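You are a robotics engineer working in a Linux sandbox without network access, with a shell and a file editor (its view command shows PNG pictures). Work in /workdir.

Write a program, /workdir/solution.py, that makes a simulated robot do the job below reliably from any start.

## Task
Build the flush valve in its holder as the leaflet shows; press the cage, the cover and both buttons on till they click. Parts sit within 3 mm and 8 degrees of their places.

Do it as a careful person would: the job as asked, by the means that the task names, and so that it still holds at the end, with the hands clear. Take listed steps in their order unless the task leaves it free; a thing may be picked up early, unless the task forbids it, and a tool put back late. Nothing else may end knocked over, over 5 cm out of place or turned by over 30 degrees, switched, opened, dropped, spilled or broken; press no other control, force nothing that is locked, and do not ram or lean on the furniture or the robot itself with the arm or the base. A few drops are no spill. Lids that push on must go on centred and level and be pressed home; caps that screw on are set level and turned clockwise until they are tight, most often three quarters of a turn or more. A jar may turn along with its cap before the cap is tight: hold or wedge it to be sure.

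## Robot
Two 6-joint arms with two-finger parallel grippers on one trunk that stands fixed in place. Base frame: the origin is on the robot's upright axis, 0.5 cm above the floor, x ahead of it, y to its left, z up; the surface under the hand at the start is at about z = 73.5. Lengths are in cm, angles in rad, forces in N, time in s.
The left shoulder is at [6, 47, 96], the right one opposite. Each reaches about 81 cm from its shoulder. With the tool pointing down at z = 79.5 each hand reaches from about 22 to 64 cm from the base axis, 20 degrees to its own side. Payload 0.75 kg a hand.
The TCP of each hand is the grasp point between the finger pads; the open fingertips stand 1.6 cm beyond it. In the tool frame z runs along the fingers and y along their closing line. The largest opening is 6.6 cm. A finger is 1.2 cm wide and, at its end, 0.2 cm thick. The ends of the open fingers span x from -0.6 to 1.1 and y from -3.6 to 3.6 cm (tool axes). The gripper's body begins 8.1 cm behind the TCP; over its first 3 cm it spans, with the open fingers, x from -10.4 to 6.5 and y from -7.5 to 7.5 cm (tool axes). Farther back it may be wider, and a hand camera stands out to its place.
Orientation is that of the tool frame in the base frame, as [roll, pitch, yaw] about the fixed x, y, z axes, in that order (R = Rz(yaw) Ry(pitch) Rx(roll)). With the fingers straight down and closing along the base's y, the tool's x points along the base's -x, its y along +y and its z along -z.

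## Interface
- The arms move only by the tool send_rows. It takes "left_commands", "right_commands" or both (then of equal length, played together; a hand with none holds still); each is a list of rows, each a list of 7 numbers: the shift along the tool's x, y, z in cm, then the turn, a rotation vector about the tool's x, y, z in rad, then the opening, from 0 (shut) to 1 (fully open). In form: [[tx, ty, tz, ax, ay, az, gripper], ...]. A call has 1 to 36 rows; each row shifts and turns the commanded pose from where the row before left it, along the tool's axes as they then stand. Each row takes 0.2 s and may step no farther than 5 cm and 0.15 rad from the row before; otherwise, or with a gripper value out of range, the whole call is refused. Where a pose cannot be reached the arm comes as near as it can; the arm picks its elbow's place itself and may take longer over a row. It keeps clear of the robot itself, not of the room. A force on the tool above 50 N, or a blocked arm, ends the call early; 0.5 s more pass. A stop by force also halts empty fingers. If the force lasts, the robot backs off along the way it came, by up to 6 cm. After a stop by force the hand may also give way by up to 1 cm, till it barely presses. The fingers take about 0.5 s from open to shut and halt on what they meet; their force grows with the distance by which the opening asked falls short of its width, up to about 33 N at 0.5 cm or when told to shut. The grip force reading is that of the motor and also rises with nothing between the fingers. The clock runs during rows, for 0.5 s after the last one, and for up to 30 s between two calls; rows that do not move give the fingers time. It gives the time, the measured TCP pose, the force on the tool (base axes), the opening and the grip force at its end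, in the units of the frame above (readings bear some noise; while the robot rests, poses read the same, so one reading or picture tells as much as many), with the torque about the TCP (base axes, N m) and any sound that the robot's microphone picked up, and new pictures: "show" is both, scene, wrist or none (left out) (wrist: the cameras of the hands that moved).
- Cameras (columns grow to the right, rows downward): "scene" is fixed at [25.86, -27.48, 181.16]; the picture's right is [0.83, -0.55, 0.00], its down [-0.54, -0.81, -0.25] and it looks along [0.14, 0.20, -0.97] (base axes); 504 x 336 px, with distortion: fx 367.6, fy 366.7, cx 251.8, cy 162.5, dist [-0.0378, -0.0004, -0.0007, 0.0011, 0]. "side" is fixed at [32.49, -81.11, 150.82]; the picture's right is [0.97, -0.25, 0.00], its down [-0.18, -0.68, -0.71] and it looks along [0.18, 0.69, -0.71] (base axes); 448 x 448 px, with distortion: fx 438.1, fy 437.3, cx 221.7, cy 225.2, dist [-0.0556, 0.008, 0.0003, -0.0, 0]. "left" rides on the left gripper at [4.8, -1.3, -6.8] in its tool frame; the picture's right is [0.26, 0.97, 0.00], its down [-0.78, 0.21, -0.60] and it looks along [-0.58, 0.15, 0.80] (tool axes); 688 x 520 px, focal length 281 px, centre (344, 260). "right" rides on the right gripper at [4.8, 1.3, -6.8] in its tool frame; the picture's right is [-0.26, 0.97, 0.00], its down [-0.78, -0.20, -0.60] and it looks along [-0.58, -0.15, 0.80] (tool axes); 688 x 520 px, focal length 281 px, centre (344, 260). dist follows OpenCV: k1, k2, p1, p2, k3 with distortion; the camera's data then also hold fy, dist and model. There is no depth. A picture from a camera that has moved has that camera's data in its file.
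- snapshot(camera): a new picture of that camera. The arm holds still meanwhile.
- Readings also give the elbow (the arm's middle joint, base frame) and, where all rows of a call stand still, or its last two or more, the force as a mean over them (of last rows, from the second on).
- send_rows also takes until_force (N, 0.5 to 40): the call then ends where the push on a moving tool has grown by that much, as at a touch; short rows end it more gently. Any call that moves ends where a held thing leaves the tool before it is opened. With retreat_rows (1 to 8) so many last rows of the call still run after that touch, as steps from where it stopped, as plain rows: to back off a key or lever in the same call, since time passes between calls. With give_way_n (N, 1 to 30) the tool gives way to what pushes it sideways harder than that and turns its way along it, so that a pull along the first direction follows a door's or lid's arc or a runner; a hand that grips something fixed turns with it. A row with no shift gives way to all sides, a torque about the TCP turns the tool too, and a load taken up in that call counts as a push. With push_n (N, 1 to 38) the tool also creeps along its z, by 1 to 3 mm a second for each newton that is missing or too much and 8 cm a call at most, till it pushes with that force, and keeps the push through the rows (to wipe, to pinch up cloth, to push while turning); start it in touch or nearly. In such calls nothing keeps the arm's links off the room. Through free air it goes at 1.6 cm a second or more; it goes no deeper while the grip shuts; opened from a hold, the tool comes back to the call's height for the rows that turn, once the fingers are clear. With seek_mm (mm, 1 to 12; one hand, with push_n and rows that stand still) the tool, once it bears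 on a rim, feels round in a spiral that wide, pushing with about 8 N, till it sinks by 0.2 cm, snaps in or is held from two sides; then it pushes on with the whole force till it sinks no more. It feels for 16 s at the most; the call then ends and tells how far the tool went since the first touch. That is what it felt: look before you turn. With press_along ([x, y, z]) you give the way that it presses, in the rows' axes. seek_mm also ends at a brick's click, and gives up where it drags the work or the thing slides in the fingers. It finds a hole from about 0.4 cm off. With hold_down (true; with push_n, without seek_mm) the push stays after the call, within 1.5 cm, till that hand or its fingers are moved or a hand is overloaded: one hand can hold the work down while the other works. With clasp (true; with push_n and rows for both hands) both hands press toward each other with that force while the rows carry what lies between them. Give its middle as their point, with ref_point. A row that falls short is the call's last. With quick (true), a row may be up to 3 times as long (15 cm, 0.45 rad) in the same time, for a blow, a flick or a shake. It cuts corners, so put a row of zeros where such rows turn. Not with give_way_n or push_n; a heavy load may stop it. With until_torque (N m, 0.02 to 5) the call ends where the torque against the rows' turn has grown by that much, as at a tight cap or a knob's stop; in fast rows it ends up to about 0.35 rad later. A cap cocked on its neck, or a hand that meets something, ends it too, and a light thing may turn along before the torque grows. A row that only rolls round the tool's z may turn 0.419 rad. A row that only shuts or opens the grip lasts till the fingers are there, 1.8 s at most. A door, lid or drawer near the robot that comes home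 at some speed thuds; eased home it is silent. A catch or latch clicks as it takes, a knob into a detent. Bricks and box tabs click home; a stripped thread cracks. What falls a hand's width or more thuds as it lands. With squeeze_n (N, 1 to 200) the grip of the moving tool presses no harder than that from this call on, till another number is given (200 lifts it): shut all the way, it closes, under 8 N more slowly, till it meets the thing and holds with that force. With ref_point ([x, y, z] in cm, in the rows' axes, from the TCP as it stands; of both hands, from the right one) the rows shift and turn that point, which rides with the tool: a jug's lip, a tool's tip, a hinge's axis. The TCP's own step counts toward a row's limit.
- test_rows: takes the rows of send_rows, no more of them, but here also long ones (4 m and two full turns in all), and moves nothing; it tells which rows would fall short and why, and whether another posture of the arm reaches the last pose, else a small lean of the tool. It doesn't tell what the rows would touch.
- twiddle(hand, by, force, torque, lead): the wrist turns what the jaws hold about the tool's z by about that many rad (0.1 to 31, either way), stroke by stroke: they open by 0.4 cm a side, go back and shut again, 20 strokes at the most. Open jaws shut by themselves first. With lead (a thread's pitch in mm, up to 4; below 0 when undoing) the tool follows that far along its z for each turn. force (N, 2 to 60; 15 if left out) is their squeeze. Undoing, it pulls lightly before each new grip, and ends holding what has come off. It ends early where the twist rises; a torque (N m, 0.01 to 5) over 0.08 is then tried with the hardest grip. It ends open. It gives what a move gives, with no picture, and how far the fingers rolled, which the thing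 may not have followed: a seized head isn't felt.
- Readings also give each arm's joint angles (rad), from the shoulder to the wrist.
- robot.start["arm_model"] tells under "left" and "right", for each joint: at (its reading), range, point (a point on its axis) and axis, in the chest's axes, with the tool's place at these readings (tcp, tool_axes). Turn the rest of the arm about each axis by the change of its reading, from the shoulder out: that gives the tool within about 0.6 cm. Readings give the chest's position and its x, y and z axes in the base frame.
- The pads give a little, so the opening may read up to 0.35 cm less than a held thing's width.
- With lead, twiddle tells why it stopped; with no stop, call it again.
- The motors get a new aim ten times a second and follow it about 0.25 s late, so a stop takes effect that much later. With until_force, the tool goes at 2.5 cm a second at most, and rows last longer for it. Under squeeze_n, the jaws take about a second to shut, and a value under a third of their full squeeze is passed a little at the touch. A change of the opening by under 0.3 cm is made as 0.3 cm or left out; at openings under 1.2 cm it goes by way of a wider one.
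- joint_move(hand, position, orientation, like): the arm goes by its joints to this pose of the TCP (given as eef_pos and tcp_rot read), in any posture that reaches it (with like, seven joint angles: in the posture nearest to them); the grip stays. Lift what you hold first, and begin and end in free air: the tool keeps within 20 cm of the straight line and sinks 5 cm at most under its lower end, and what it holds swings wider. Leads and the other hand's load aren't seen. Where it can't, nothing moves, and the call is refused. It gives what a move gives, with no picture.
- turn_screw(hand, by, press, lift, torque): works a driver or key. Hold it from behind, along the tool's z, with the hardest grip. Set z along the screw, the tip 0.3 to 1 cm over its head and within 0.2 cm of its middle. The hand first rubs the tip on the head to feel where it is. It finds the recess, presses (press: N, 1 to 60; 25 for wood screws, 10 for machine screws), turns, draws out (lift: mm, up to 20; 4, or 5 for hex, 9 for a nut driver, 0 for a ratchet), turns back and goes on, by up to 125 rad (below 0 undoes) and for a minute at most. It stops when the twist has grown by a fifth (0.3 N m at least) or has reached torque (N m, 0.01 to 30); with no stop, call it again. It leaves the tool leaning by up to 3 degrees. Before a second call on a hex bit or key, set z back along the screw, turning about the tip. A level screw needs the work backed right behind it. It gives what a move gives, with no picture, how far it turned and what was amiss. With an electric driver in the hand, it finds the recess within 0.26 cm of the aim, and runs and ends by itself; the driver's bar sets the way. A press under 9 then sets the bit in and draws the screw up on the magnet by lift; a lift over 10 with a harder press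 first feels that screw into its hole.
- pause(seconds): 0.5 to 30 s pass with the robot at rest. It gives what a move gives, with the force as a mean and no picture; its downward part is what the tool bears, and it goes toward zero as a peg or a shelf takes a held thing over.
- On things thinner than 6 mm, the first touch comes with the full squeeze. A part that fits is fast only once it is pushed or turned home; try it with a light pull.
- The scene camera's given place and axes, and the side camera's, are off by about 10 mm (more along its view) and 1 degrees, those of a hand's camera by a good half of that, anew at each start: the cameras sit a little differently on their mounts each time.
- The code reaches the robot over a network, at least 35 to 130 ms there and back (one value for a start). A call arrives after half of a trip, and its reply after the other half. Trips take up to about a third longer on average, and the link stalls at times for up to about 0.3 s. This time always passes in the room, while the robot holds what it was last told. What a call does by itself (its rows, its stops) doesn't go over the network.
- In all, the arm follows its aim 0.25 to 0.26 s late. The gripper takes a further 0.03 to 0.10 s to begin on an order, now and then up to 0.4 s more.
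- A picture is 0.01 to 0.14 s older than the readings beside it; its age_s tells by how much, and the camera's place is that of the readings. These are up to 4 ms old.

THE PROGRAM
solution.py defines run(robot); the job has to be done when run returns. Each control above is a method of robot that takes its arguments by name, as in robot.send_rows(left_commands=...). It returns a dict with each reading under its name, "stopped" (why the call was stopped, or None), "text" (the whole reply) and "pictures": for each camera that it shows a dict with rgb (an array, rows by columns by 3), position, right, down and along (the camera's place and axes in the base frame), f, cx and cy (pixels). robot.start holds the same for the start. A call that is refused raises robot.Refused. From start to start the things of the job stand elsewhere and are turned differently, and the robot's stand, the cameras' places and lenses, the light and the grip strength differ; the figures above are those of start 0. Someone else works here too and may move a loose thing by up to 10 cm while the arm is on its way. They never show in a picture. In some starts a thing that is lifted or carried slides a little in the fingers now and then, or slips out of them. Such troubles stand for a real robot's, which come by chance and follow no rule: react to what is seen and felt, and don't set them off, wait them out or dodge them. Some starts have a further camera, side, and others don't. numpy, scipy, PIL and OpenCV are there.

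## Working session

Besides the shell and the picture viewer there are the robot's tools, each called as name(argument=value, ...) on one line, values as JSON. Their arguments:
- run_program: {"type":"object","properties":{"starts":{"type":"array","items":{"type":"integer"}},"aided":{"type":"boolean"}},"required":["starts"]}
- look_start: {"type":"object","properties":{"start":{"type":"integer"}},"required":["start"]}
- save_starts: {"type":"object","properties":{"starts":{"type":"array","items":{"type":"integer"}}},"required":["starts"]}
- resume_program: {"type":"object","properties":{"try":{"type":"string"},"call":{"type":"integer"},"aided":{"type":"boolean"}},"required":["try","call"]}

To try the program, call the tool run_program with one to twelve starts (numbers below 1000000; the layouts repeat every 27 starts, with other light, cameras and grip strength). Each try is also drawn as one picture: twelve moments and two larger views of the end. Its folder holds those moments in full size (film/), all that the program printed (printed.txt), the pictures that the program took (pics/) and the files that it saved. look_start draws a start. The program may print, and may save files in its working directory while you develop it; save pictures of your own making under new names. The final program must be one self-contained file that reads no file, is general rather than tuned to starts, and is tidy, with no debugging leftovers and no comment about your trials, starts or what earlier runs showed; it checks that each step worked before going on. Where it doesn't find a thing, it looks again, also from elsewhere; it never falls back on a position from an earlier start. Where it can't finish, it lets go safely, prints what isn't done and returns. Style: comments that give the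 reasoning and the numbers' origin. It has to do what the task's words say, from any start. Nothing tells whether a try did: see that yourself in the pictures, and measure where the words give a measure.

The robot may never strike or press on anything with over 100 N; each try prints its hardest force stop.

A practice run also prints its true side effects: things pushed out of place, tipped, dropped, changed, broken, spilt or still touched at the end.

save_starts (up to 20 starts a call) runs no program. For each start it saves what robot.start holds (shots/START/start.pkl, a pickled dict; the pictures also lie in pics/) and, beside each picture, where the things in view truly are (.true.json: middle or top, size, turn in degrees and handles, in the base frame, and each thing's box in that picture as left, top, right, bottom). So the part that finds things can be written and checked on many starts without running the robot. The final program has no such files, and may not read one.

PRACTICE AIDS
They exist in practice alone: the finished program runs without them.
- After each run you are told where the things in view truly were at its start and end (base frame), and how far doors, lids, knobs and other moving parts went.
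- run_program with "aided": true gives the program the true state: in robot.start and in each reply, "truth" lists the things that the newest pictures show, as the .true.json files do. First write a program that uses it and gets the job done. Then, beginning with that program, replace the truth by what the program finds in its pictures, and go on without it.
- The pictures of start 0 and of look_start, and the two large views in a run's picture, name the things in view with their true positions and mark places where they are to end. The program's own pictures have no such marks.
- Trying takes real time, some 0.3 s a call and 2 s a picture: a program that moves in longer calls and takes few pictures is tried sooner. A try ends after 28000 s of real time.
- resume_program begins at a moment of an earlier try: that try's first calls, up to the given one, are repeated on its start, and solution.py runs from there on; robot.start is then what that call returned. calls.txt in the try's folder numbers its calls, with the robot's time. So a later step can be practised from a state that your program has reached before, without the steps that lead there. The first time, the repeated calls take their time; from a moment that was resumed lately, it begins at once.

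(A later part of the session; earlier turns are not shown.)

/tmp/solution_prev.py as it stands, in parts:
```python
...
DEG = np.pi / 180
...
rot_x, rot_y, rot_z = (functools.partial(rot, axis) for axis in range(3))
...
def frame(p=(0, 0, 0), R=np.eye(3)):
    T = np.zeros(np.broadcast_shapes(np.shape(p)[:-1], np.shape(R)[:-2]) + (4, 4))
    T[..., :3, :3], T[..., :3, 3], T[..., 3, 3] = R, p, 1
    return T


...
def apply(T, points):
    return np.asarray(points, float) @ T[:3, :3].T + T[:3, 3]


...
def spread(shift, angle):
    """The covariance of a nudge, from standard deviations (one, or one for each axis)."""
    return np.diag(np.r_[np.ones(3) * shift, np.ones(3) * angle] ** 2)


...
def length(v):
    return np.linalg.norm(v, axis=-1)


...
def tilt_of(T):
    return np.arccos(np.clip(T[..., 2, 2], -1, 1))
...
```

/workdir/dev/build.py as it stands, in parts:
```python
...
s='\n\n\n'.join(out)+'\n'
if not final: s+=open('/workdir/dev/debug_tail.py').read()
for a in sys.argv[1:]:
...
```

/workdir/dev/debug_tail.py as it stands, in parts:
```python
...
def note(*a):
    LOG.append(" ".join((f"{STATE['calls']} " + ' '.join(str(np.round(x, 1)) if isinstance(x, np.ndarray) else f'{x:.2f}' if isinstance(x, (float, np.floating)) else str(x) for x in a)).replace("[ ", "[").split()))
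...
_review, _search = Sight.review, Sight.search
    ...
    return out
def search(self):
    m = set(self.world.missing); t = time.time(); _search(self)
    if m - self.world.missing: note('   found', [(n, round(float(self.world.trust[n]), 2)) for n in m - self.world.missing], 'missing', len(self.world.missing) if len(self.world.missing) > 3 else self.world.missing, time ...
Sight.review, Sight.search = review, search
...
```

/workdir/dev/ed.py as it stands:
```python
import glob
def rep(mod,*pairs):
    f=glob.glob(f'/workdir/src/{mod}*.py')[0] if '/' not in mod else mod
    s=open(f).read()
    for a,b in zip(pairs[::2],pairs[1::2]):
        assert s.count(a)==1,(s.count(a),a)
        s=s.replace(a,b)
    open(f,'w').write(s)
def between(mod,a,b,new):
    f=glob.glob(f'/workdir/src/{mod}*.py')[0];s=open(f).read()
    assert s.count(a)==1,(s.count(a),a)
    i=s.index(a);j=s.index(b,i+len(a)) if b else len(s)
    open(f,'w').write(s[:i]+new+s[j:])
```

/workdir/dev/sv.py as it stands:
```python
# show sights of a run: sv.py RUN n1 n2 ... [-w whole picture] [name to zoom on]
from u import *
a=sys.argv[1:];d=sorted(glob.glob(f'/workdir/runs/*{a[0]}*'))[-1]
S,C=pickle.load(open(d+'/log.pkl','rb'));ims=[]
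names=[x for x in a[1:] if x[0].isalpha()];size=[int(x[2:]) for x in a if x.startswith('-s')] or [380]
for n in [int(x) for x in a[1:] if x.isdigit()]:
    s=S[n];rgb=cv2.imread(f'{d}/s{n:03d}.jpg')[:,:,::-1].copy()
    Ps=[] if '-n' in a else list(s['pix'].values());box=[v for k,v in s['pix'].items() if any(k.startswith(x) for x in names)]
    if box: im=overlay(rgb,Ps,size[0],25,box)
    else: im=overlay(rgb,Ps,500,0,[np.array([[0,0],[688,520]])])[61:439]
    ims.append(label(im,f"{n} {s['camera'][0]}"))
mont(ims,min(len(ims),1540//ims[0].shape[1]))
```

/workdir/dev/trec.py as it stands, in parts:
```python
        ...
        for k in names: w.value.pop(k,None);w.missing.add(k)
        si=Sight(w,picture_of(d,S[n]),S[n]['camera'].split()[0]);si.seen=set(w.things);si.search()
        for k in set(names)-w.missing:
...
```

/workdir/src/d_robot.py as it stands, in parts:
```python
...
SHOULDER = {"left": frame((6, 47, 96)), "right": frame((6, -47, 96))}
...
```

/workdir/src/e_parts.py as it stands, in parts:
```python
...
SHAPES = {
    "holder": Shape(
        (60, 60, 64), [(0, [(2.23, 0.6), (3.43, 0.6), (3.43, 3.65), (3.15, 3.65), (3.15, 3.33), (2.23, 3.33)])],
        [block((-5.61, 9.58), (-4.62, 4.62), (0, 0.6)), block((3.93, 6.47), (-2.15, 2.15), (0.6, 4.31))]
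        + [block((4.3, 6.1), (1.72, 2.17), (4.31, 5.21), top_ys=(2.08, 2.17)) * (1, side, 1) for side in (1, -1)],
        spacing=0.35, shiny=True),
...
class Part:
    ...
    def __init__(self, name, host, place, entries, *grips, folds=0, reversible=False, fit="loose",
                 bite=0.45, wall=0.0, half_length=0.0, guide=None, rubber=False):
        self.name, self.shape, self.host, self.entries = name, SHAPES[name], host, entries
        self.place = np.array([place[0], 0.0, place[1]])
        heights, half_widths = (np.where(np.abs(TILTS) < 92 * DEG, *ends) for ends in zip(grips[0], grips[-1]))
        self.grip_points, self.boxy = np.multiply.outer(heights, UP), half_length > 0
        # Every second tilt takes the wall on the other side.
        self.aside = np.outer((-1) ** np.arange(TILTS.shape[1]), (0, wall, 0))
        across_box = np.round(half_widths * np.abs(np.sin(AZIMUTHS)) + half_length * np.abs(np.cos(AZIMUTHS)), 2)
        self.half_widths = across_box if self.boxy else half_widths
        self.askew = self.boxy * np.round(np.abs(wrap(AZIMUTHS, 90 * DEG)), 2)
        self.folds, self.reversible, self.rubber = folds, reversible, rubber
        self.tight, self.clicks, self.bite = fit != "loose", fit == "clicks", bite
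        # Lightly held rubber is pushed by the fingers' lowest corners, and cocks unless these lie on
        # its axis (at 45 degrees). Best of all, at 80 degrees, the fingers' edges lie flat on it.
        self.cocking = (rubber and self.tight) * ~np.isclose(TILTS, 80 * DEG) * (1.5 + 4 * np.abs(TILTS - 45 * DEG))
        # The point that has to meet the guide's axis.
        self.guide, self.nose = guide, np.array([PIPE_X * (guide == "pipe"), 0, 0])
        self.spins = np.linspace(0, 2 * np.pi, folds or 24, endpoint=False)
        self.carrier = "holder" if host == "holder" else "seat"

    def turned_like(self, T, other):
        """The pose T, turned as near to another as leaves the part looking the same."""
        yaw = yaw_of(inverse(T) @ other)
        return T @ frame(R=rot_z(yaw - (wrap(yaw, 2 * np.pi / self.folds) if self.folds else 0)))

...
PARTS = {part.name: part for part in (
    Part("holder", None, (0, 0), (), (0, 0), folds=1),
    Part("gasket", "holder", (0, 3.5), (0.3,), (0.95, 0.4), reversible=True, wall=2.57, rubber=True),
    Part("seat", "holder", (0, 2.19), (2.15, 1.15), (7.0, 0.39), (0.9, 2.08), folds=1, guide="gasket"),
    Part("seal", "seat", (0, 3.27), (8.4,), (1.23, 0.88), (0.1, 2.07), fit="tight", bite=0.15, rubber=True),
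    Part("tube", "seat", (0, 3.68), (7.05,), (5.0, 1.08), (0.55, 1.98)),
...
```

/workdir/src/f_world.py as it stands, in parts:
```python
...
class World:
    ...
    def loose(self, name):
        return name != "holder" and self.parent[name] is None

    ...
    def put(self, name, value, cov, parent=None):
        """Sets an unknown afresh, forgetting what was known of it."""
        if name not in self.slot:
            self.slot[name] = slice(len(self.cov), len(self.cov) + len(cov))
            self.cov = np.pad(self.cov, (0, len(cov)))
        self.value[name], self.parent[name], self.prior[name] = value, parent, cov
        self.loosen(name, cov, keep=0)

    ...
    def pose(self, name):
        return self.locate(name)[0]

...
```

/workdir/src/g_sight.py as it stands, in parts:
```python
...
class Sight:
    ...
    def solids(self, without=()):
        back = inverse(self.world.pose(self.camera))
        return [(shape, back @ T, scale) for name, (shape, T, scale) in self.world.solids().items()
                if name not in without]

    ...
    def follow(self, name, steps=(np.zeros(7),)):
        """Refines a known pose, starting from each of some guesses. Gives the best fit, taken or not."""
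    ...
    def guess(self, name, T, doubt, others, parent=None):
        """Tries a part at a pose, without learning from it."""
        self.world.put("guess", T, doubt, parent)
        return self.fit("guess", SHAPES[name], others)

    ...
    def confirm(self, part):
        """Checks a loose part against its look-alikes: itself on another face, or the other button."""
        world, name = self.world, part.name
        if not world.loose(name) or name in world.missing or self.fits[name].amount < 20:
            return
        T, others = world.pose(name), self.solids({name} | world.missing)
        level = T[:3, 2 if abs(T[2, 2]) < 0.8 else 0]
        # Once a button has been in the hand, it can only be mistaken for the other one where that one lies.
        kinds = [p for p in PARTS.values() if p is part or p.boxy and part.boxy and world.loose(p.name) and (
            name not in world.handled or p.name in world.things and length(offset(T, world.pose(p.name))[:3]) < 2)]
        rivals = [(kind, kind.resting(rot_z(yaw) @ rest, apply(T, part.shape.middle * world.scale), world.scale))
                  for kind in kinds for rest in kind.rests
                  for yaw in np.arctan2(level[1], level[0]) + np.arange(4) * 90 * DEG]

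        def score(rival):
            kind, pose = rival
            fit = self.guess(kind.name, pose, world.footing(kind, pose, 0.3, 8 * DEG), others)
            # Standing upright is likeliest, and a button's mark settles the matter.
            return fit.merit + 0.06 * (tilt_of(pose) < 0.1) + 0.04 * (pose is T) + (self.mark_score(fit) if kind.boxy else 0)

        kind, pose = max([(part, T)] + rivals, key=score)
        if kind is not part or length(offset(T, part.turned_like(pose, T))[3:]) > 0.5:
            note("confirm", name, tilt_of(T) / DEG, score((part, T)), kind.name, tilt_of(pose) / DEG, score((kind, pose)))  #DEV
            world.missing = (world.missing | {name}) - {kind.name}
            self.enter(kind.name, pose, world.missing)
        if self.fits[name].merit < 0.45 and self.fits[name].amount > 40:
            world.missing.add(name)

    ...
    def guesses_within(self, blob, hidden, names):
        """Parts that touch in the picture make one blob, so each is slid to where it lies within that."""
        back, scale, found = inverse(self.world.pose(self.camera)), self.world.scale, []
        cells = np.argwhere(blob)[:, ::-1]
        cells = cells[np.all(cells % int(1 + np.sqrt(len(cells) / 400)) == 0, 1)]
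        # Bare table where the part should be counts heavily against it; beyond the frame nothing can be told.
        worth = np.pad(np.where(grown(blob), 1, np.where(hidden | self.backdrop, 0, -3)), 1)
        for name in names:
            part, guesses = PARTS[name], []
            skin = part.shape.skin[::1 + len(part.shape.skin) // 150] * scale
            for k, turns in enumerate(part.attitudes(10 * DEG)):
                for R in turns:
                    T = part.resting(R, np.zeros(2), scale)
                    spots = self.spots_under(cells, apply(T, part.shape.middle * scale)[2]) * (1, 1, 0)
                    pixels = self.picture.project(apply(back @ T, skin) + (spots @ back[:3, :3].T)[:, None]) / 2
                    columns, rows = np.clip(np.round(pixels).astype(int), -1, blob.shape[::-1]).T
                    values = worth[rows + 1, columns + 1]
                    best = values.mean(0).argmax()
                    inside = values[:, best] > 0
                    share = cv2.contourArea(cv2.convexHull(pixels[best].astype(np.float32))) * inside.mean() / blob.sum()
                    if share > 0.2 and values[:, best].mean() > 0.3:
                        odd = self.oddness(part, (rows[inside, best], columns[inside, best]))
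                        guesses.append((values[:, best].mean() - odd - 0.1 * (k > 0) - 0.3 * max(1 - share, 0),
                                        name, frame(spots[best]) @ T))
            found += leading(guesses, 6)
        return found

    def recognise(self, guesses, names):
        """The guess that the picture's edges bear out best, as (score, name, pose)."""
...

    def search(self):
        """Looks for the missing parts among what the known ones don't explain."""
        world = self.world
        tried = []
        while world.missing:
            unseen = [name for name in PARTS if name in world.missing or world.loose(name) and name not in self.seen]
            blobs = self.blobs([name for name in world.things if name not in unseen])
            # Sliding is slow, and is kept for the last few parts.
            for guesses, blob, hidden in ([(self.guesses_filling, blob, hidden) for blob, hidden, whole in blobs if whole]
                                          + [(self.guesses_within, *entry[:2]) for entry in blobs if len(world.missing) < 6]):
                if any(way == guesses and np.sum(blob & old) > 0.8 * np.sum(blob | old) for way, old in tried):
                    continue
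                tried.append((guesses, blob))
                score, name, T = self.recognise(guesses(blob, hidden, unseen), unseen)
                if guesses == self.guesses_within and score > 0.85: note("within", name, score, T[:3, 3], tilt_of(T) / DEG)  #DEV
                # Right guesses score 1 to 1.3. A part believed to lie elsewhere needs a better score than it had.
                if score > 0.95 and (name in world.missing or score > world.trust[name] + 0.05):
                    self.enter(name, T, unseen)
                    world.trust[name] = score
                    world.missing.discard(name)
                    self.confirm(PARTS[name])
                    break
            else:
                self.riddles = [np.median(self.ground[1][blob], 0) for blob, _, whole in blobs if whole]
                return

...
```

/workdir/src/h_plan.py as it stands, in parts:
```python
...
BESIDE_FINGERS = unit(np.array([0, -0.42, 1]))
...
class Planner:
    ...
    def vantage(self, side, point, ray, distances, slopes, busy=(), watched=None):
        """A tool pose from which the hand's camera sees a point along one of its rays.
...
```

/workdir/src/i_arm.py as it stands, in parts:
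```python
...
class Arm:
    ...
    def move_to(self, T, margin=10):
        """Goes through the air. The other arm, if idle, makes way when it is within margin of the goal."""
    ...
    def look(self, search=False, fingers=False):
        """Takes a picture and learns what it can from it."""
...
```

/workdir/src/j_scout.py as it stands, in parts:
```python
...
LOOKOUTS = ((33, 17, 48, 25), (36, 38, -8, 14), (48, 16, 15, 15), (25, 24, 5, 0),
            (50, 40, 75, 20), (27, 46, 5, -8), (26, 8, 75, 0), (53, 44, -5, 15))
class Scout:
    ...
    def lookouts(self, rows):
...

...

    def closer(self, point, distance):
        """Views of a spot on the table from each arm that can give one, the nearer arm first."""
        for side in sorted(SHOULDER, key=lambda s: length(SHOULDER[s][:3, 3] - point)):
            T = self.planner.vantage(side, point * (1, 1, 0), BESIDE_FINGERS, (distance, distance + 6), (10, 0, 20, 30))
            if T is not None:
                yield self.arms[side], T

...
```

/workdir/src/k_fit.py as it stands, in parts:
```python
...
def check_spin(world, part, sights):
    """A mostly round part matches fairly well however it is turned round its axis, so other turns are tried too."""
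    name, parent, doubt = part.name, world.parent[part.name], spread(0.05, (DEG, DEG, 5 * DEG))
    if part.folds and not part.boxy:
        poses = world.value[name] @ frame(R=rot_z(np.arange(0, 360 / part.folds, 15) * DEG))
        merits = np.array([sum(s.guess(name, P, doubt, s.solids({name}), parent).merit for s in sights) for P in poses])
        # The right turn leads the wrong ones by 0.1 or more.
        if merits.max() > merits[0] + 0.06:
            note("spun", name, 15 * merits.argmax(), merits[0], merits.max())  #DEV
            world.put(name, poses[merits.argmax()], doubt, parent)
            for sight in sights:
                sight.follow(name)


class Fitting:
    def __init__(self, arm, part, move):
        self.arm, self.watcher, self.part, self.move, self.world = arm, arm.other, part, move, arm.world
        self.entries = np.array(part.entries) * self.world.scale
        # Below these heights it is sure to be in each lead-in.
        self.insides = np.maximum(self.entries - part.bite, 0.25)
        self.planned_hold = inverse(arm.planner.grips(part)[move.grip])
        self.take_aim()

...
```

```bash
cd /workdir && cat > /tmp/e.py <<'E'
from ed import *
rep('g_','''                    share = cv2.contourArea(cv2.convexHull(pixels[best].astype(np.float32))) * inside.mean() / blob.sum()
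                    if share > 0.2 and values[:, best].mean() > 0.3:
''','''                    area = cv2.contourArea(cv2.convexHull(pixels[best].astype(np.float32))) * inside.mean()
                    # What looks smaller than 32 px square would find some edges that fit in any clutter.
                    if area > max(16 ** 2, 0.2 * blob.sum()) and values[:, best].mean() > 0.3:
''','0.3 * max(1 - share, 0)','0.3 * max(1 - area / blob.sum(), 0)')
E
dev/py /tmp/e.py; R="022_start116 022_start117 022_start91 022_start84 022_start86 022_start88 022_start94 022_start108 022_start114 021_start109 021_start110 021_start112"
dev/py dev/trec.py $R -oholder,seat,pipe,small\ button,cage > /tmp/n1.txt & dev/py dev/trec.py $R -ogasket,tube,cover,big\ button,funnel > /tmp/n2.txt; wait; grep -h start /tmp/n1.txt /tmp/n2.txt; grep -h within /tmp/n?.txt | awk '{print $2}' | sort | uniq -c
```

```text
022_start116 55 hol0 sea2 pip5 sma3 cag6 [(22, 'holder', 3, 0, 1.11), (23, 'holder', 4, 0, 1.12), (26, 'holder', 4, 0, 1.15), (27, 'holder', 4, 0, 1.1)]
022_start117 58 hol5 sea5 pip5 sma7 cag6 []
022_start91 50 hol3 sea4 pip3 sma6 cag6 []
022_start84 52 hol6 sea5 pip3 sma6 cag4 []
022_start86 43 hol3 sea2 pip3 sma4 cag6 [(23, 'seat', 4, 0, 1.02), (24, 'pipe', 62, 0, 1.12)]
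022_start88 54 hol2 sea5 pip4 sma7 cag1 []
022_start94 39 hol2 sea2 pip4 sma4 cag3 []
022_start108 32 hol4 sea5 pip1 sma3 cag0 [(21, 'cage', 3, 91, 1.0), (21, 'small button', 2, 0, 1.25), (25, 'cage', 2, 90, 1.07), (26, 'pipe', 2, 0, 1.15)]
022_start114 45 hol4 sea4 pip4 sma6 cag5 []
021_start109 45 hol3 sea6 pip5 sma4 cag4 []
021_start110 35 hol2 sea3 pip4 sma2 cag3 []
021_start112 45 hol3 sea5 pip6 sma4 cag6 []
022_start116 65 gas5 tub5 cov5 big4 fun4 []
022_start117 22 gas6 tub4 cov6 big3 fun3 []
022_start91 32 gas6 tub6 cov3 big5 fun4 []
022_start84 28 gas6 tub4 cov3 big5 fun4 []
022_start86 30 gas6 tub5 cov2 big3 fun4 [(20, 'big button', 49, 0, 0.99), (24, 'big button', 48, 180, 0.98)]
022_start88 18 gas6 tub2 cov3 big4 fun3 []
022_start94 27 gas6 tub5 cov6 big6 fun4 []
022_start108 23 gas4 tub8 cov3 big0 fun0 [(21, 'cover', 2, 0, 1.06), (21, 'big button', 2, 0, 1.31), (21, 'funnel', 2, 0, 1.18), (25, 'big button', 2, 0, 1.3), (25, 'funnel', 2, 0, 1.17), (29, 'funnel', 2, 0, 1.18)]
022_start114 16 gas7 tub3 cov2 big2 fun2 []
021_start109 23 gas5 tub6 cov7 big3 fun6 []
021_start110 22 gas5 tub4 cov6 big3 fun3 []
021_start112 21 gas4 tub6 cov6 big4 fun1 []
      4 big
      9 cage
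      3 cover
      2 funnel
     20 holder
      7 pipe
      7 seat
      2 tube
```

```bash
cd /workdir && grep -B4 "^022_start86" /tmp/n1.txt | grep within; grep -B5 "^022_start86" /tmp/n2.txt | grep within; python3 dev/sv.py 022_start86 20 24 -n;  python3 -c "
import cv2;a=cv2.imread('/tmp/a.png');cv2.imwrite('/tmp/a.png',cv2.resize(a,None,fx=.8,fy=.8,interpolation=cv2.INTER_AREA))"
```

```text
within holder 1.01 [53.89  7.04  0.  ] 0.0
within seat 1.06 [32.06 37.03  0.  ] 0.0
within pipe 1.12 [33.31 41.    0.  ] 0.0
within big button 0.99 [33.27 43.11  0.  ] 0.0
within funnel 1.13 [ 51.28 -33.14   0.  ] 0.0
within big button 0.98 [34.24 42.67  0.  ] 0.0
```

View /tmp/a.png

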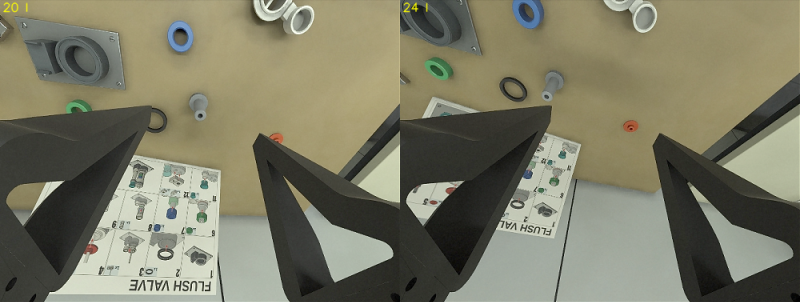

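```bash
cd /workdir && cat > /tmp/e.py <<'E'
from ed import *
between('g_','    def search(self):','                # Right guesses score','''    def search(self, close=False):
        """Looks for the missing parts among what the known ones don't explain.

        A part that only fills some of a blob is easily mistaken, so that takes a close look at it.
        """
        world, tried = self.world, []
        guesses = self.guesses_within if close else self.guesses_filling
        while world.missing:
            unseen = [name for name in PARTS if name in world.missing or world.loose(name) and name not in self.seen]
            blobs = self.blobs([name for name in world.things if name not in unseen])
            for blob, hidden, whole in blobs:
                if not (whole or close) or any(np.sum(blob & old) > 0.8 * np.sum(blob | old) for old in tried):
                    continue
                tried.append(blob)
                score, name, T = self.recognise(guesses(blob, hidden, unseen), unseen)
                if close and score > 0.85: note("within", name, score, T[:3, 3], tilt_of(T) / DEG)  #DEV
''')
rep('g_','for blob, _, whole in blobs if whole]','for blob, _, whole in blobs for _ in range(1 + whole)]',
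'values[:, best].mean() > 0.3','values[:, best].mean() > 0.5',
'''                  for yaw in np.arctan2(level[1], level[0]) + np.arange(4) * 90 * DEG]
''','''                  for yaw in np.arctan2(level[1], level[0]) + np.arange(4) * 90 * DEG]
        rivals += [(part, T @ spin) for spin in part.false_spins if part.folds > 1 or abs(T[2, 2]) > 0.99]
''','part.turned_like(pose, T))[3:]) > 0.5','part.turned_like(pose, T))[3:]) > 0.25',
'itself on another face, or the other button','itself turned or on another face, or the other button')
rep('e_','''        self.carrier =''','''        # A mostly round part matches a picture fairly well at any of these turns from the true one.
        self.false_spins = frame(R=rot_z(np.arange(15, 360 // folds if folds and not self.boxy else 0, 15) * DEG))
        self.carrier =''')
between('k_','    """A mostly round part matches','class Fitting','''    """Makes sure of how a part in a hand or on the valve is turned round its axis."""
    name, parent, doubt = part.name, world.parent[part.name], spread(0.05, (DEG, DEG, 5 * DEG))
    poses = [world.value[name], *(world.value[name] @ part.false_spins)]
    merits = np.array([sum(s.guess(name, P, doubt, s.solids({name}), parent).merit for s in sights) for P in poses])
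    # The right turn leads the wrong ones by 0.1 or more.
    if merits.max() > merits[0] + 0.06:
        note("spun", name, 15 * merits.argmax(), merits[0], merits.max())  #DEV
        world.put(name, poses[merits.argmax()], doubt, parent)
        for sight in sights:
            sight.follow(name)


''')
between('j_','    def closer(self',None,'''    def closer(self, point, distance=28):
        """Views of a spot on the table from each arm that can give one, the nearer arm first."""
        for side in sorted(SHOULDER, key=lambda s: length(SHOULDER[s][:3, 3] - point)):
            T = self.planner.vantage(side, point * (1, 1, 0), BESIDE_FINGERS, (distance, distance + 6), (10, 0, 20, 30))
            if T is not None:
                yield self.arms[side], T

    def viewpoints(self, names, riddles):
        """Round where the parts last were, then over the whole table, then at what was left unexplained most often.

        Each view comes with whether it is a close one.
        """
        world = self.world
        for name in names & set(world.things):
            yield from zip(self.closer(world.pose(name)[:3, 3]), itertools.repeat(True))
        yield from zip(self.lookouts(LOOKOUTS[::-1]), itertools.repeat(False))
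        known = [apply(world.pose(name), SHAPES[name].middle) for name in set(world.things) - world.missing]
        spots = np.reshape([spot for spot in riddles if all(length((spot - p)[:2]) > 2 for p in known)], (-1, 3))
        for _ in range(6):
            if len(spots):
                near = length(spots[:, None] - spots) < 5
                near = near[near.sum(1).argmax()]
                yield from zip(self.closer(spots[near].mean(0)), itertools.repeat(True))
                spots = spots[~near]

    def find(self, names):
        """Looks from one place after another until none of these parts is missing; tells whether so."""
        riddles = []
        for (arm, T), close in self.viewpoints(names & self.world.missing, riddles):
            if not names & self.world.missing:
                break
            with contextlib.suppress(Setback):
                arm.opening = 1.0
                arm.move_to(T)
                sight = arm.look(search=True)
                if close:
                    sight.search(close)
                riddles += sight.riddles
        return not names & self.world.missing
''')
rep('dev/debug_tail.py','def search(self):','def search(self, *a):','_search(self)\n','_search(self, *a)\n')
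rep('dev/trec.py','si.search()','si.search();si.search(True)')
E
dev/py /tmp/e.py; dev/py dev/trec.py 022_start116 022_start86 -oholder,seat,pipe,big\ button | grep start; for r in 84 88 91 115 117 108 114; do echo == $r; grep -B3 -A3 SETBACK runs/022_start$r/log.txt | grep -v 'aim\|travel' | cut -c1-125; done
```

```text
022_start116 32 hol0 sea2 pip5 big3 [(20, 'big button', 2, 0, 1.14), (22, 'holder', 3, 0, 1.14), (23, 'holder', 4, 0, 1.12), (26, 'holder', 4, 0, 1.15), (27, 'holder', 4, 0, 1.1)]
022_start86 21 hol2 sea2 pip3 big2 [(24, 'pipe', 62, 0, 1.12)]
== 84
149 #73 l 3
153 settle 3 [0.4 -0.1 0. ] [0. -0.1 0.3] drift [0.3 -0.3 0.1 -0.2 -0.1 0.6]
155 #74 l 2 tube:0.16/1.0
156 SETBACK tube it isn't between the fingers
158 #75 l 10 tube:0.14/0.3
158 found [('tube', 1.22)] missing set() 0.32
158 plan tube left tilt 30 stops 0 costs 0.00 2.03
== 88
395 #153 r 4
397 settle 1 [-0.9 0.9 -0.7] [-0.1 -0. 0.1] drift [0.4 -0.2 0.1 0.5 -0.1 0.2]
399 #154 r 0 cover:0.21/1.0
400 SETBACK cover it isn't between the fingers
403 #155 r 3 cover:0.22/0.2
403 found [('cover', 0.97)] missing set() 0.86
403 plan cover right tilt 40 stops 0 costs 0.51 1.80
== 91
371 #148 r 8
372 settle 0 [0.3 1.1 -3.3] [-0. 0.2 -0.1] drift [0.1 -0.1 -0.8 -0.6 0.3 0.5]
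374 #149 r 7 cover:0.19/1.5
375 SETBACK cover it isn't between the fingers
377 #150 r 0 cover:0.15/0.7
377 found [('cover', 1.16)] missing set() 0.81
377 plan cover right tilt 50 stops 0 costs 0.78 1.97
--
413 #162 r 1 cover:0.31/2.0 pipe:0.35/1.1
413 refit in hand 0.45 4.19
414 #163 l 9 cover:0.36/1.9
414 SETBACK cover it doesn't show clearly in the hand
415 SETBACK cover the right arm can't reach there
415 plan cover left tilt 80 stops 0 costs 1.28 1.47
418 #164 l 2 cover:0.32/1.9
== 115
603 #208 r 2
604 settle 0 [1.3 0.5 -1.2] [-0. -0.3 -0. ] drift [0.2 -0.5 0.1 0. -0. -0.1]
606 #209 r 0 small button:0.22/2.3
607 SETBACK small button it isn't between the fingers
609 #210 r 8 small button:0.24/0.6
609 found [('small button', 1.14)] missing set() 0.54
609 plan small button right tilt 10 stops 1 costs 0.00 4.22
== 117
18 #30 l 6
19 settle 0 [-0.6 0. -2.6] [0.2 0.1 -0. ] drift [0.1 -0.5 0.3 -0.2 -0.1 0.1]
21 #31 l 2 seat:0.29/2.4 gasket:0.10/1.0
22 SETBACK gasket it isn't between the fingers
24 #32 l 6 gasket:0.12/0.8
24 found [('gasket', 1.16)] missing set() 0.86
24 plan gasket left tilt 30 stops 0 costs 0.03 1.55
== 108
476 #173 r 5 pipe:0.36/2.0
476 refit in hand 0.46 4.61
477 #174 l 9 pipe:0.34/0.9 cover:0.21/0.8
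477 SETBACK pipe it doesn't show clearly in the hand
481 #175 r 6 pipe:0.33/2.7 cover:0.17/1.1
481 refit in hand 0.35 1.87
482 settle 0 [0.4 0.3 -2.5] [-0.1 -0. -0.2] drift [0.1 -0.6 0.3 -0.4 -0. 0. ]
== 114
136 in hand change [ 0.3 -8.3 5.3 -26.5 0.7 0.7] 1.30
137 #70 r 9 seal:0.28/2.0
137 error [-0.5 0.1 64. -0.4 0.5 0. ] [ 0.3 -7.9 68.8 -26.9 1.2 0.3]
137 SETBACK seal it has turned too far in the fingers
140 #71 l 9
141 #72 r 10
141 choose [6.7 4.9 5.2 4. 3.5 2.5 2.8 3.9 3.8 4. 3.6 3.7 3.5 3.6 3.3 8. 8.3 8.4 8.5 8.5 8.2 8.3 4.1]
```

```bash
cd /workdir && W=120 dev/lg 022_start91 392 445 'aim|travel|settle' | grep -v '#.* [lr] [0-9]*$' | head -36; python3 dev/sv.py 022_start91 160 162 163 164 165 cover -s300
```

```text
392 sink 3 [1.5 0.5 48.1 0.2 -0.3 0.1] [-2.0, -1.9, 0.3] 5.38
393 sink 1 [1.6 -1.4 37.8 -0.6 -0.3 -0.3] [-1.1, -0.9, 1.0] 5.38
394 #156 r 2 cover:0.61/0.1
395 #157 l 11 cover:0.69/1.3
395 error [1.6 -1.4 37.8 -0.6 -0.3 -0.3] [1.6 -1.5 37.2 -0.5 -0.1 -0.3]
399 sink 0 [-0.2 -1.1 22.7 -0.4 -0.2 0. ] [0.0, -0.2, 1.5] 5.38
401 #158 r 2 cover:0.63/0.1
402 #159 l 10 cover:0.62/2.3
402 error [0.2 -2.1 18.7 -0.9 -0.4 0.1] [-0.1 -2.3 17.9 -0.9 -0.5 0. ]
403 sink 0 [0.7 -1.7 13.1 -0.8 -0.4 0. ] [8.2, 5.8, -1.4] 5.38
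404 #160 r 1 cover:0.37/1.7
404 refit in hand 0.57 2.29
404 in hand change [-4.7 0. -2.4 -1.7 18.6 1. ] 5.38
405 #161 l 10 cover:0.36/1.6
405 error [0.7 -1.7 13.1 -0.8 -0.4 0. ] [-4.2 -1.8 10.4 -2.5 18.3 0.7]
410 sink 0 [0.2 -0.2 5.9 0. 0.2 -0.4] [1.9, 0.4, 3.7] 5.38
411 sink 4 [-0.4 0.3 5.7 0.3 0.2 0. ] [-4.9, -6.2, 9.4] 5.38
413 #162 r 1 cover:0.31/2.0 pipe:0.35/1.1
413 refit in hand 0.45 4.19
414 #163 l 9 cover:0.36/1.9
414 SETBACK cover it doesn't show clearly in the hand
415 SETBACK cover the right arm can't reach there
415 plan cover left tilt 80 stops 0 costs 1.28 1.47
418 #164 l 2 cover:0.32/1.9
421 #165 l 1 cover:0.29/1.0
422 gap 5.38 expected 5.48 27.00
423 #166 l 1 cover:0.35/3.2
423 refit in hand 0.76 4.63
423 in hand change [ 4.3 -0.2 4.7 1.1 -18.9 -0.6] 5.38
425 #167 l 2 cover:0.68/0.3
426 #168 r 6 cover:0.70/1.9 cage:0.36/2.1
426 error [ 4.9 1.5 10.2 1.8 -18.8 0.1] [ 4.7 1. 10.2 2.1 -18.3 0. ]
427 #169 l 2 cover:0.68/0.3
428 #170 r 6 cover:0.70/1.8 cage:0.37/2.2
428 error [ 4.6 0.9 10.1 2. -18.5 -0.2] [ 4.8 0.9 10.2 2. -18.4 -0.2]
430 sink 0 [1.1 -0.1 2.8 0.4 -0.3 -0.1] [-6.1, 3.9, 1.8] 5.38
```

View /tmp/a.png

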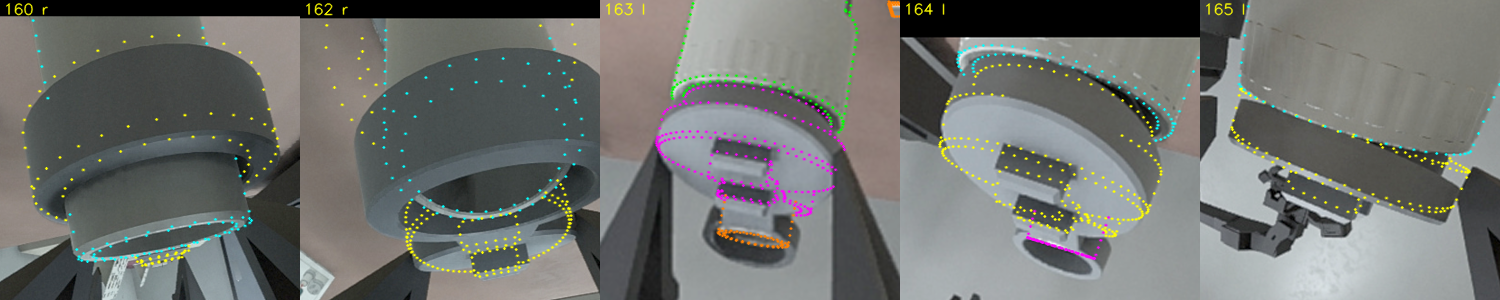

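```bash
cd /workdir && W=120 dev/lg 022_start108 462 500 'aim|travel|settle' | grep -v '#.* [lr] [0-9]*$' | head -16; python3 dev/sv.py 022_start108 171 172 173 174 175 pipe -s300
```

```text
463 #171 r 5 pipe:0.58/1.0
463 in hand change [1.5 0.6 1. 0.3 -0.9 0. ] 2.46
464 #172 l 10 pipe:0.65/1.0 cover:0.21/0.8
464 error [0.3 0.8 20. 0.4 -0.2 0. ] [1.3 1.4 20.8 0.7 -1. 0. ]
465 sink 6 [2.1 1.1 21. 0.1 -0.4 0. ] [-4.4, -3.0, 7.9] 2.46
466 sink 10 [2. 1.1 21.1 -0. -0.1 -0. ] [-1.3, -1.4, 11.6] 2.46
467 sink 14 [1.8 0.8 21.1 -0.2 -0.2 -0. ] [2.8, 3.0, 18.5] 2.46
468 sink 18 [1.5 0.9 21.1 -0.1 -0.2 -0. ] [-1.7, -0.5, 19.6] 2.46
469 sink 22 [-2.7 -0.5 20.5 0.2 0.1 -0. ] [-3.1, -2.1, 22.8] 2.46
470 sink 22 [-3.7 -1.7 20.2 0.1 0.3 -0. ] [-4.7, -5.3, 22.5] 2.46
471 sink 26 [-3.6 -2.7 19.9 -0. 0.3 0. ] [0.0, -4.2, 27.4] 2.50
472 sink 30 [-7.7 -3.2 18.5 -0. 0.9 0. ] [0.3, -4.3, 32.3] 2.46
473 sink 30 [-12.6 -4.7 15.6 0. 1.4 -0. ] [-4.7, -8.6, 31.2] 2.46
474 sink 29 [-48.3 -16.6 -17. 1.6 5.7 -0.1] [-5.7, -16.8, 20.0] 2.46
476 #173 r 5 pipe:0.36/2.0
476 refit in hand 0.46 4.61
```

View /tmp/a.png

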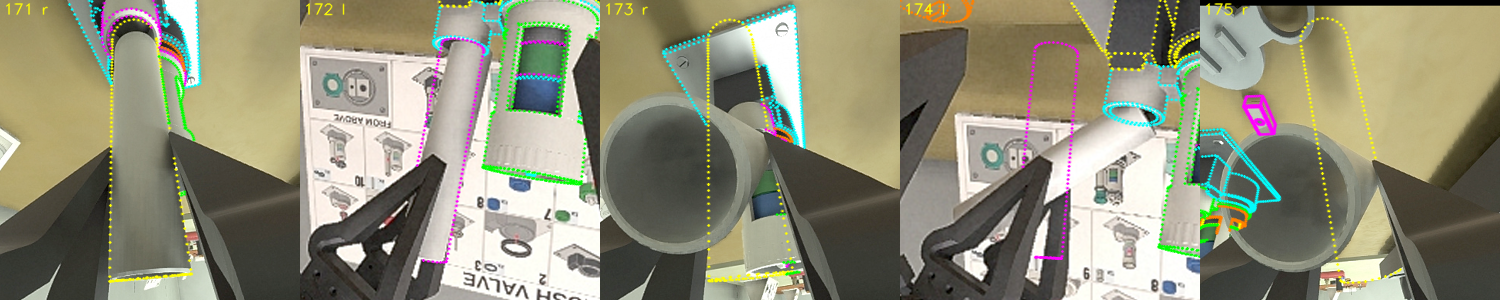

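```bash
cd /workdir && W=100 dev/lg 022_start108 385 462 'aim|travel|#|in hand' | cut -d'[' -f1-3 | head -70; grep -c . runs/022_start108/log.txt; for r in runs/022_start*; do grep -E '==' $r/log.txt | awk '{printf "%s ", $1-p; p=$1} END {print ""}'; done
```

```text
385 sink 2 [1.2 0.1 20.3 0. -0.6 0. ] [-0.6, -1.6, 10.5] 2.46
386 sink 4 [1.3 -0. 20.5 -0.1 -0.4 -0. ] [-4.8, -2.8, 6.9] 2.46
389 error [1.2 0.3 20.3 0. -0.2 0. ] [-0.3 0.2 20.3 -0.1 0.4 0. ]
390 sink 6 [0.4 -0.9 20. 0.1 -0.3 0. ] [2.4, 1.1, 12.1] 2.46
391 sink 10 [0.4 -1. 20.1 -0. -0.4 -0. ] [1.1, -0.4, 15.6] 2.46
392 sink 14 [0.5 -1. 20.1 0. -0.3 0. ] [-0.5, -1.5, 16.3] 2.46
393 sink 14 [0.4 -0.9 20.1 0.2 -0.3 0. ] [-2.8, -2.4, 16.9] 2.46
396 error [0.4 -1. 20. 0.2 -0.3 0. ] [0.2 -0.2 20.2 0.5 -0.1 0. ]
398 sink 0 [0.1 0.2 30.1 0.2 -0.1 0. ] [5.6, 3.6, -0.6] 2.46
400 error [0.1 0.2 30.1 0.2 -0.1 0. ] [1.3 0.3 30.8 0. -0.8 0. ]
401 settle 1 [0.6 0.3 0.4] [0.1 0. 0.3] drift 
402 sink 0 [2.9 1. 21.4 0.1 -0.5 0. ] [0.9, -0.7, 6.7] 2.46
403 sink 3 [3.4 0.9 21.3 0.2 -0.6 0. ] [-0.9, 0.7, 11.2] 2.46
404 sink 4 [3.2 0.9 21.3 0.2 -0.6 0. ] [2.5, 2.3, 8.3] 2.46
407 error [2. 1. 21. 0.5 -0.4 0. ] [0.4 1.5 20.6 0.5 0.5 -0. ]
409 sink 0 [0. 1.2 29.7 0.2 0.2 -0. ] [5.8, 3.3, -1.0] 2.46
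411 error [0. 1.2 29.7 0.2 0.2 -0. ] [1.4 1.5 29.9 0.4 -0.8 0. ]
412 settle 1 [-0.3 0.4 -0.6] [-0.2 0.1 0.3] drift 
413 sink 0 [3.4 1.1 20.9 0.1 -0.5 0. ] [1.4, 0.3, 5.3] 2.46
414 sink 2 [3.5 1.1 20.8 0.3 -0.7 0. ] [-2.0, -0.2, 8.1] 2.46
415 sink 4 [3.4 1.2 20.8 0.3 -0.7 0. ] [1.1, 2.0, 8.5] 2.46
418 error [1.5 2.1 20.9 0.6 -0.4 0. ] [-1.5 1.8 20.5 0.3 1.3 -0. ]
420 sink 0 [0.8 1.3 30.6 0.2 0.1 -0. ] [5.6, 4.3, -0.5] 2.46
422 error [0.8 1.3 30.6 0.2 0.1 -0. ] [0.8 1.6 31. 0.2 0.1 -0. ]
424 settle 2 [0.4 -0.1 -0.4] [-0.1 0. -0.1] drift 
425 sink 0 [-0.1 0.3 20.6 0.3 -0.2 0. ] [-4.8, -3.1, 5.5] 2.46
426 sink 2 [0. 0. 20.6 0.1 -0.3 0. ] [-2.1, -3.2, 10.3] 2.46
427 sink 4 [0.4 0.1 20.7 0.1 -0. 0. ] [-4.9, -2.8, 7.0] 2.46
430 error [-0.1 0.2 20.7 0.1 0.3 -0. ] [-1.3 0.6 20.5 0.2 0.9 -0. ]
431 sink 6 [-0.5 -0.4 20.1 0.2 0.1 -0. ] [3.5, 1.8, 8.0] 2.46
432 sink 10 [-0.4 -0.2 20.2 0.1 -0.1 0. ] [0.4, -0.3, 10.5] 2.46
433 sink 14 [-0.4 -0.3 20.2 0. -0.1 0. ] [0.5, -0.8, 18.9] 2.46
434 sink 17 [-0.3 -0.5 20.2 0. -0. 0. ] [-5.5, -3.9, 19.7] 2.46
435 sink 21 [-1.1 -1.8 19.7 -0.1 -0.1 -0. ] [3.5, -0.5, 28.5] 2.50
436 sink 25 [-3. -2.4 19.2 0.1 0.3 -0. ] [-0.2, -3.9, 31.2] 2.46
437 sink 26 [-3.3 -2.6 19.2 -0.1 0.2 0. ] [1.7, -1.5, 30.2] 2.46
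440 error [-4.2 -2.5 18.9 0.2 0.4 -0. ] [-1.7 -0.7 19.7 1.3 -1.5 0. ]
442 sink 0 [-0. -1.7 31.7 -0. -0.1 -0. ] [-5.7, -3.6, -0.6] 2.46
443 sink 1 [-0.7 -1.1 30.3 -0.1 0.1 0. ] [1.8, 1.2, 0.8] 2.46
445 error [-0.7 -1.1 30.3 -0.1 0.1 0. ] [-0.8 -0.7 30.5 -0. 0.2 0. ]
447 settle 2 [0.2 -0.5 0.2] [0. -0.1 0.1] drift 
448 sink 0 [1.2 -0.9 20.9 0.1 -0.6 0. ] [1.2, 0.2, 5.9] 2.46
449 sink 2 [1.4 -1.1 20.9 0.1 -0.6 0. ] [0.1, 0.0, 12.9] 2.46
450 sink 4 [1. -0.9 21. 0.1 -0.5 0. ] [-2.6, -1.1, 6.3] 2.46
453 error [0.3 -0.6 20.8 0.2 -0.3 0. ] [-1.8 -0.9 19.6 -0.2 0.9 0. ]
455 sink 0 [-0.7 -0.7 29.4 0. 0.1 -0. ] [6.7, 4.7, -1.3] 2.46
457 error [-0.7 -0.7 29.4 0. 0.1 -0. ] [-1.6 -0.4 29.6 0. 0.5 -0. ]
458 settle 1 [-0.6 0.4 -0.6] [-0.3 0.1 -0.1] drift 
459 sink 0 [-0.5 -0.2 20. 0.1 -0. 0. ] [-3.9, -4.8, 3.6] 2.46
460 sink 1 [1.4 -0.5 20. 0.1 -0.5 0. ] [0.7, -0.3, 9.0] 2.46
461 sink 4 [1.3 -0.4 20. 0.1 -0.5 0. ] [-1.5, -2.0, 8.0] 2.46
715
16 36 45 97 42 39 41 49 194 45 40 39 54 0 0 
16 40 44 75 38 39 34 66 72 48 34 68 45 0 0 
16 33 47 94 45 40 38 68 85 67 33 34 64 0 0 

16 41 42 70 47 39 35 53 47 45 35 65 75 0 0 
16 32 50 48 53 39 36 52 63 64 39 40 61 0 0 
17 32 74 108 41 36 40 69 47 61 34 55 62 0 0 
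17 31 42 92 44 38 38 50 41 63 36 40 45 0 0 
16 35 45 48 40 39 39 47 60 73 33 58 66 0 0 
17 31 37 88 42 39 37 83 61 45 34 36 43 0 0 
```

```bash
cd /workdir && cat > dev/entry.py <<'E'
import glob,re,sys
part=sys.argv[2];H=float(sys.argv[3])
for f in sorted(glob.glob(f'/workdir/runs/{sys.argv[1]}/log.txt')):
    p=None;o=[];prev=99;top=0;stuck=None;deep=0
    for l in open(f):
        w=re.sub(r'[\[\],]',' ',l).split()
        if len(w)<3: continue
        if w[1]=='==': p=w[2]
        if p!=part: continue
        if w[1]=='sink':
            push,h=int(w[2]),float(w[5])
            if prev>=H>h: o.append(f'IN@{push}');stuck=None
            elif H<=h<H+5: stuck=max(stuck or 0,push)
            elif h>H+5 and stuck is not None: o.append(f'x{stuck}({e})');stuck=None
            elif h<H and h>2: deep=max(deep,push)
            prev=h
        if w[1]=='error': e=w[8]+','+w[9]
    if o: print(f.split('/')[-2][:3],f.split('start')[1].split('/')[0],*o,'deep',deep)
E
python3 dev/entry.py '02*' pipe 17
```

```text
020 81 IN@2 deep 2
020 82 IN@11 deep 28
020 83 x4(0.7,-0.7) IN@11 deep 20
020 87 IN@4 deep 13
020 89 IN@0 deep 4
020 90 IN@4 deep 19
020 91 IN@6 deep 20
020 92 IN@4 deep 19
021 109 IN@4 deep 8
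021 110 IN@0 deep 16
021 111 IN@4 deep 9
021 112 IN@0 deep 0
021 113 IN@2 deep 12
022 108 x14(0.2,-0.2) x4(0.4,1.5) x4(-1.5,1.8) x26(-1.7,-0.7) x4(-1.8,-0.9) IN@30 IN@0 IN@1 deep 13
022 114 x4(3.2,1.5) x4(1.4,-1.2) IN@6 deep 16
022 115 IN@0 deep 28
022 117 IN@4 deep 9
022 84 IN@4 deep 24
022 86 IN@6 deep 13
022 88 IN@4 deep 12
022 91 IN@6 deep 23
022 94 IN@1 IN@6 deep 9
```

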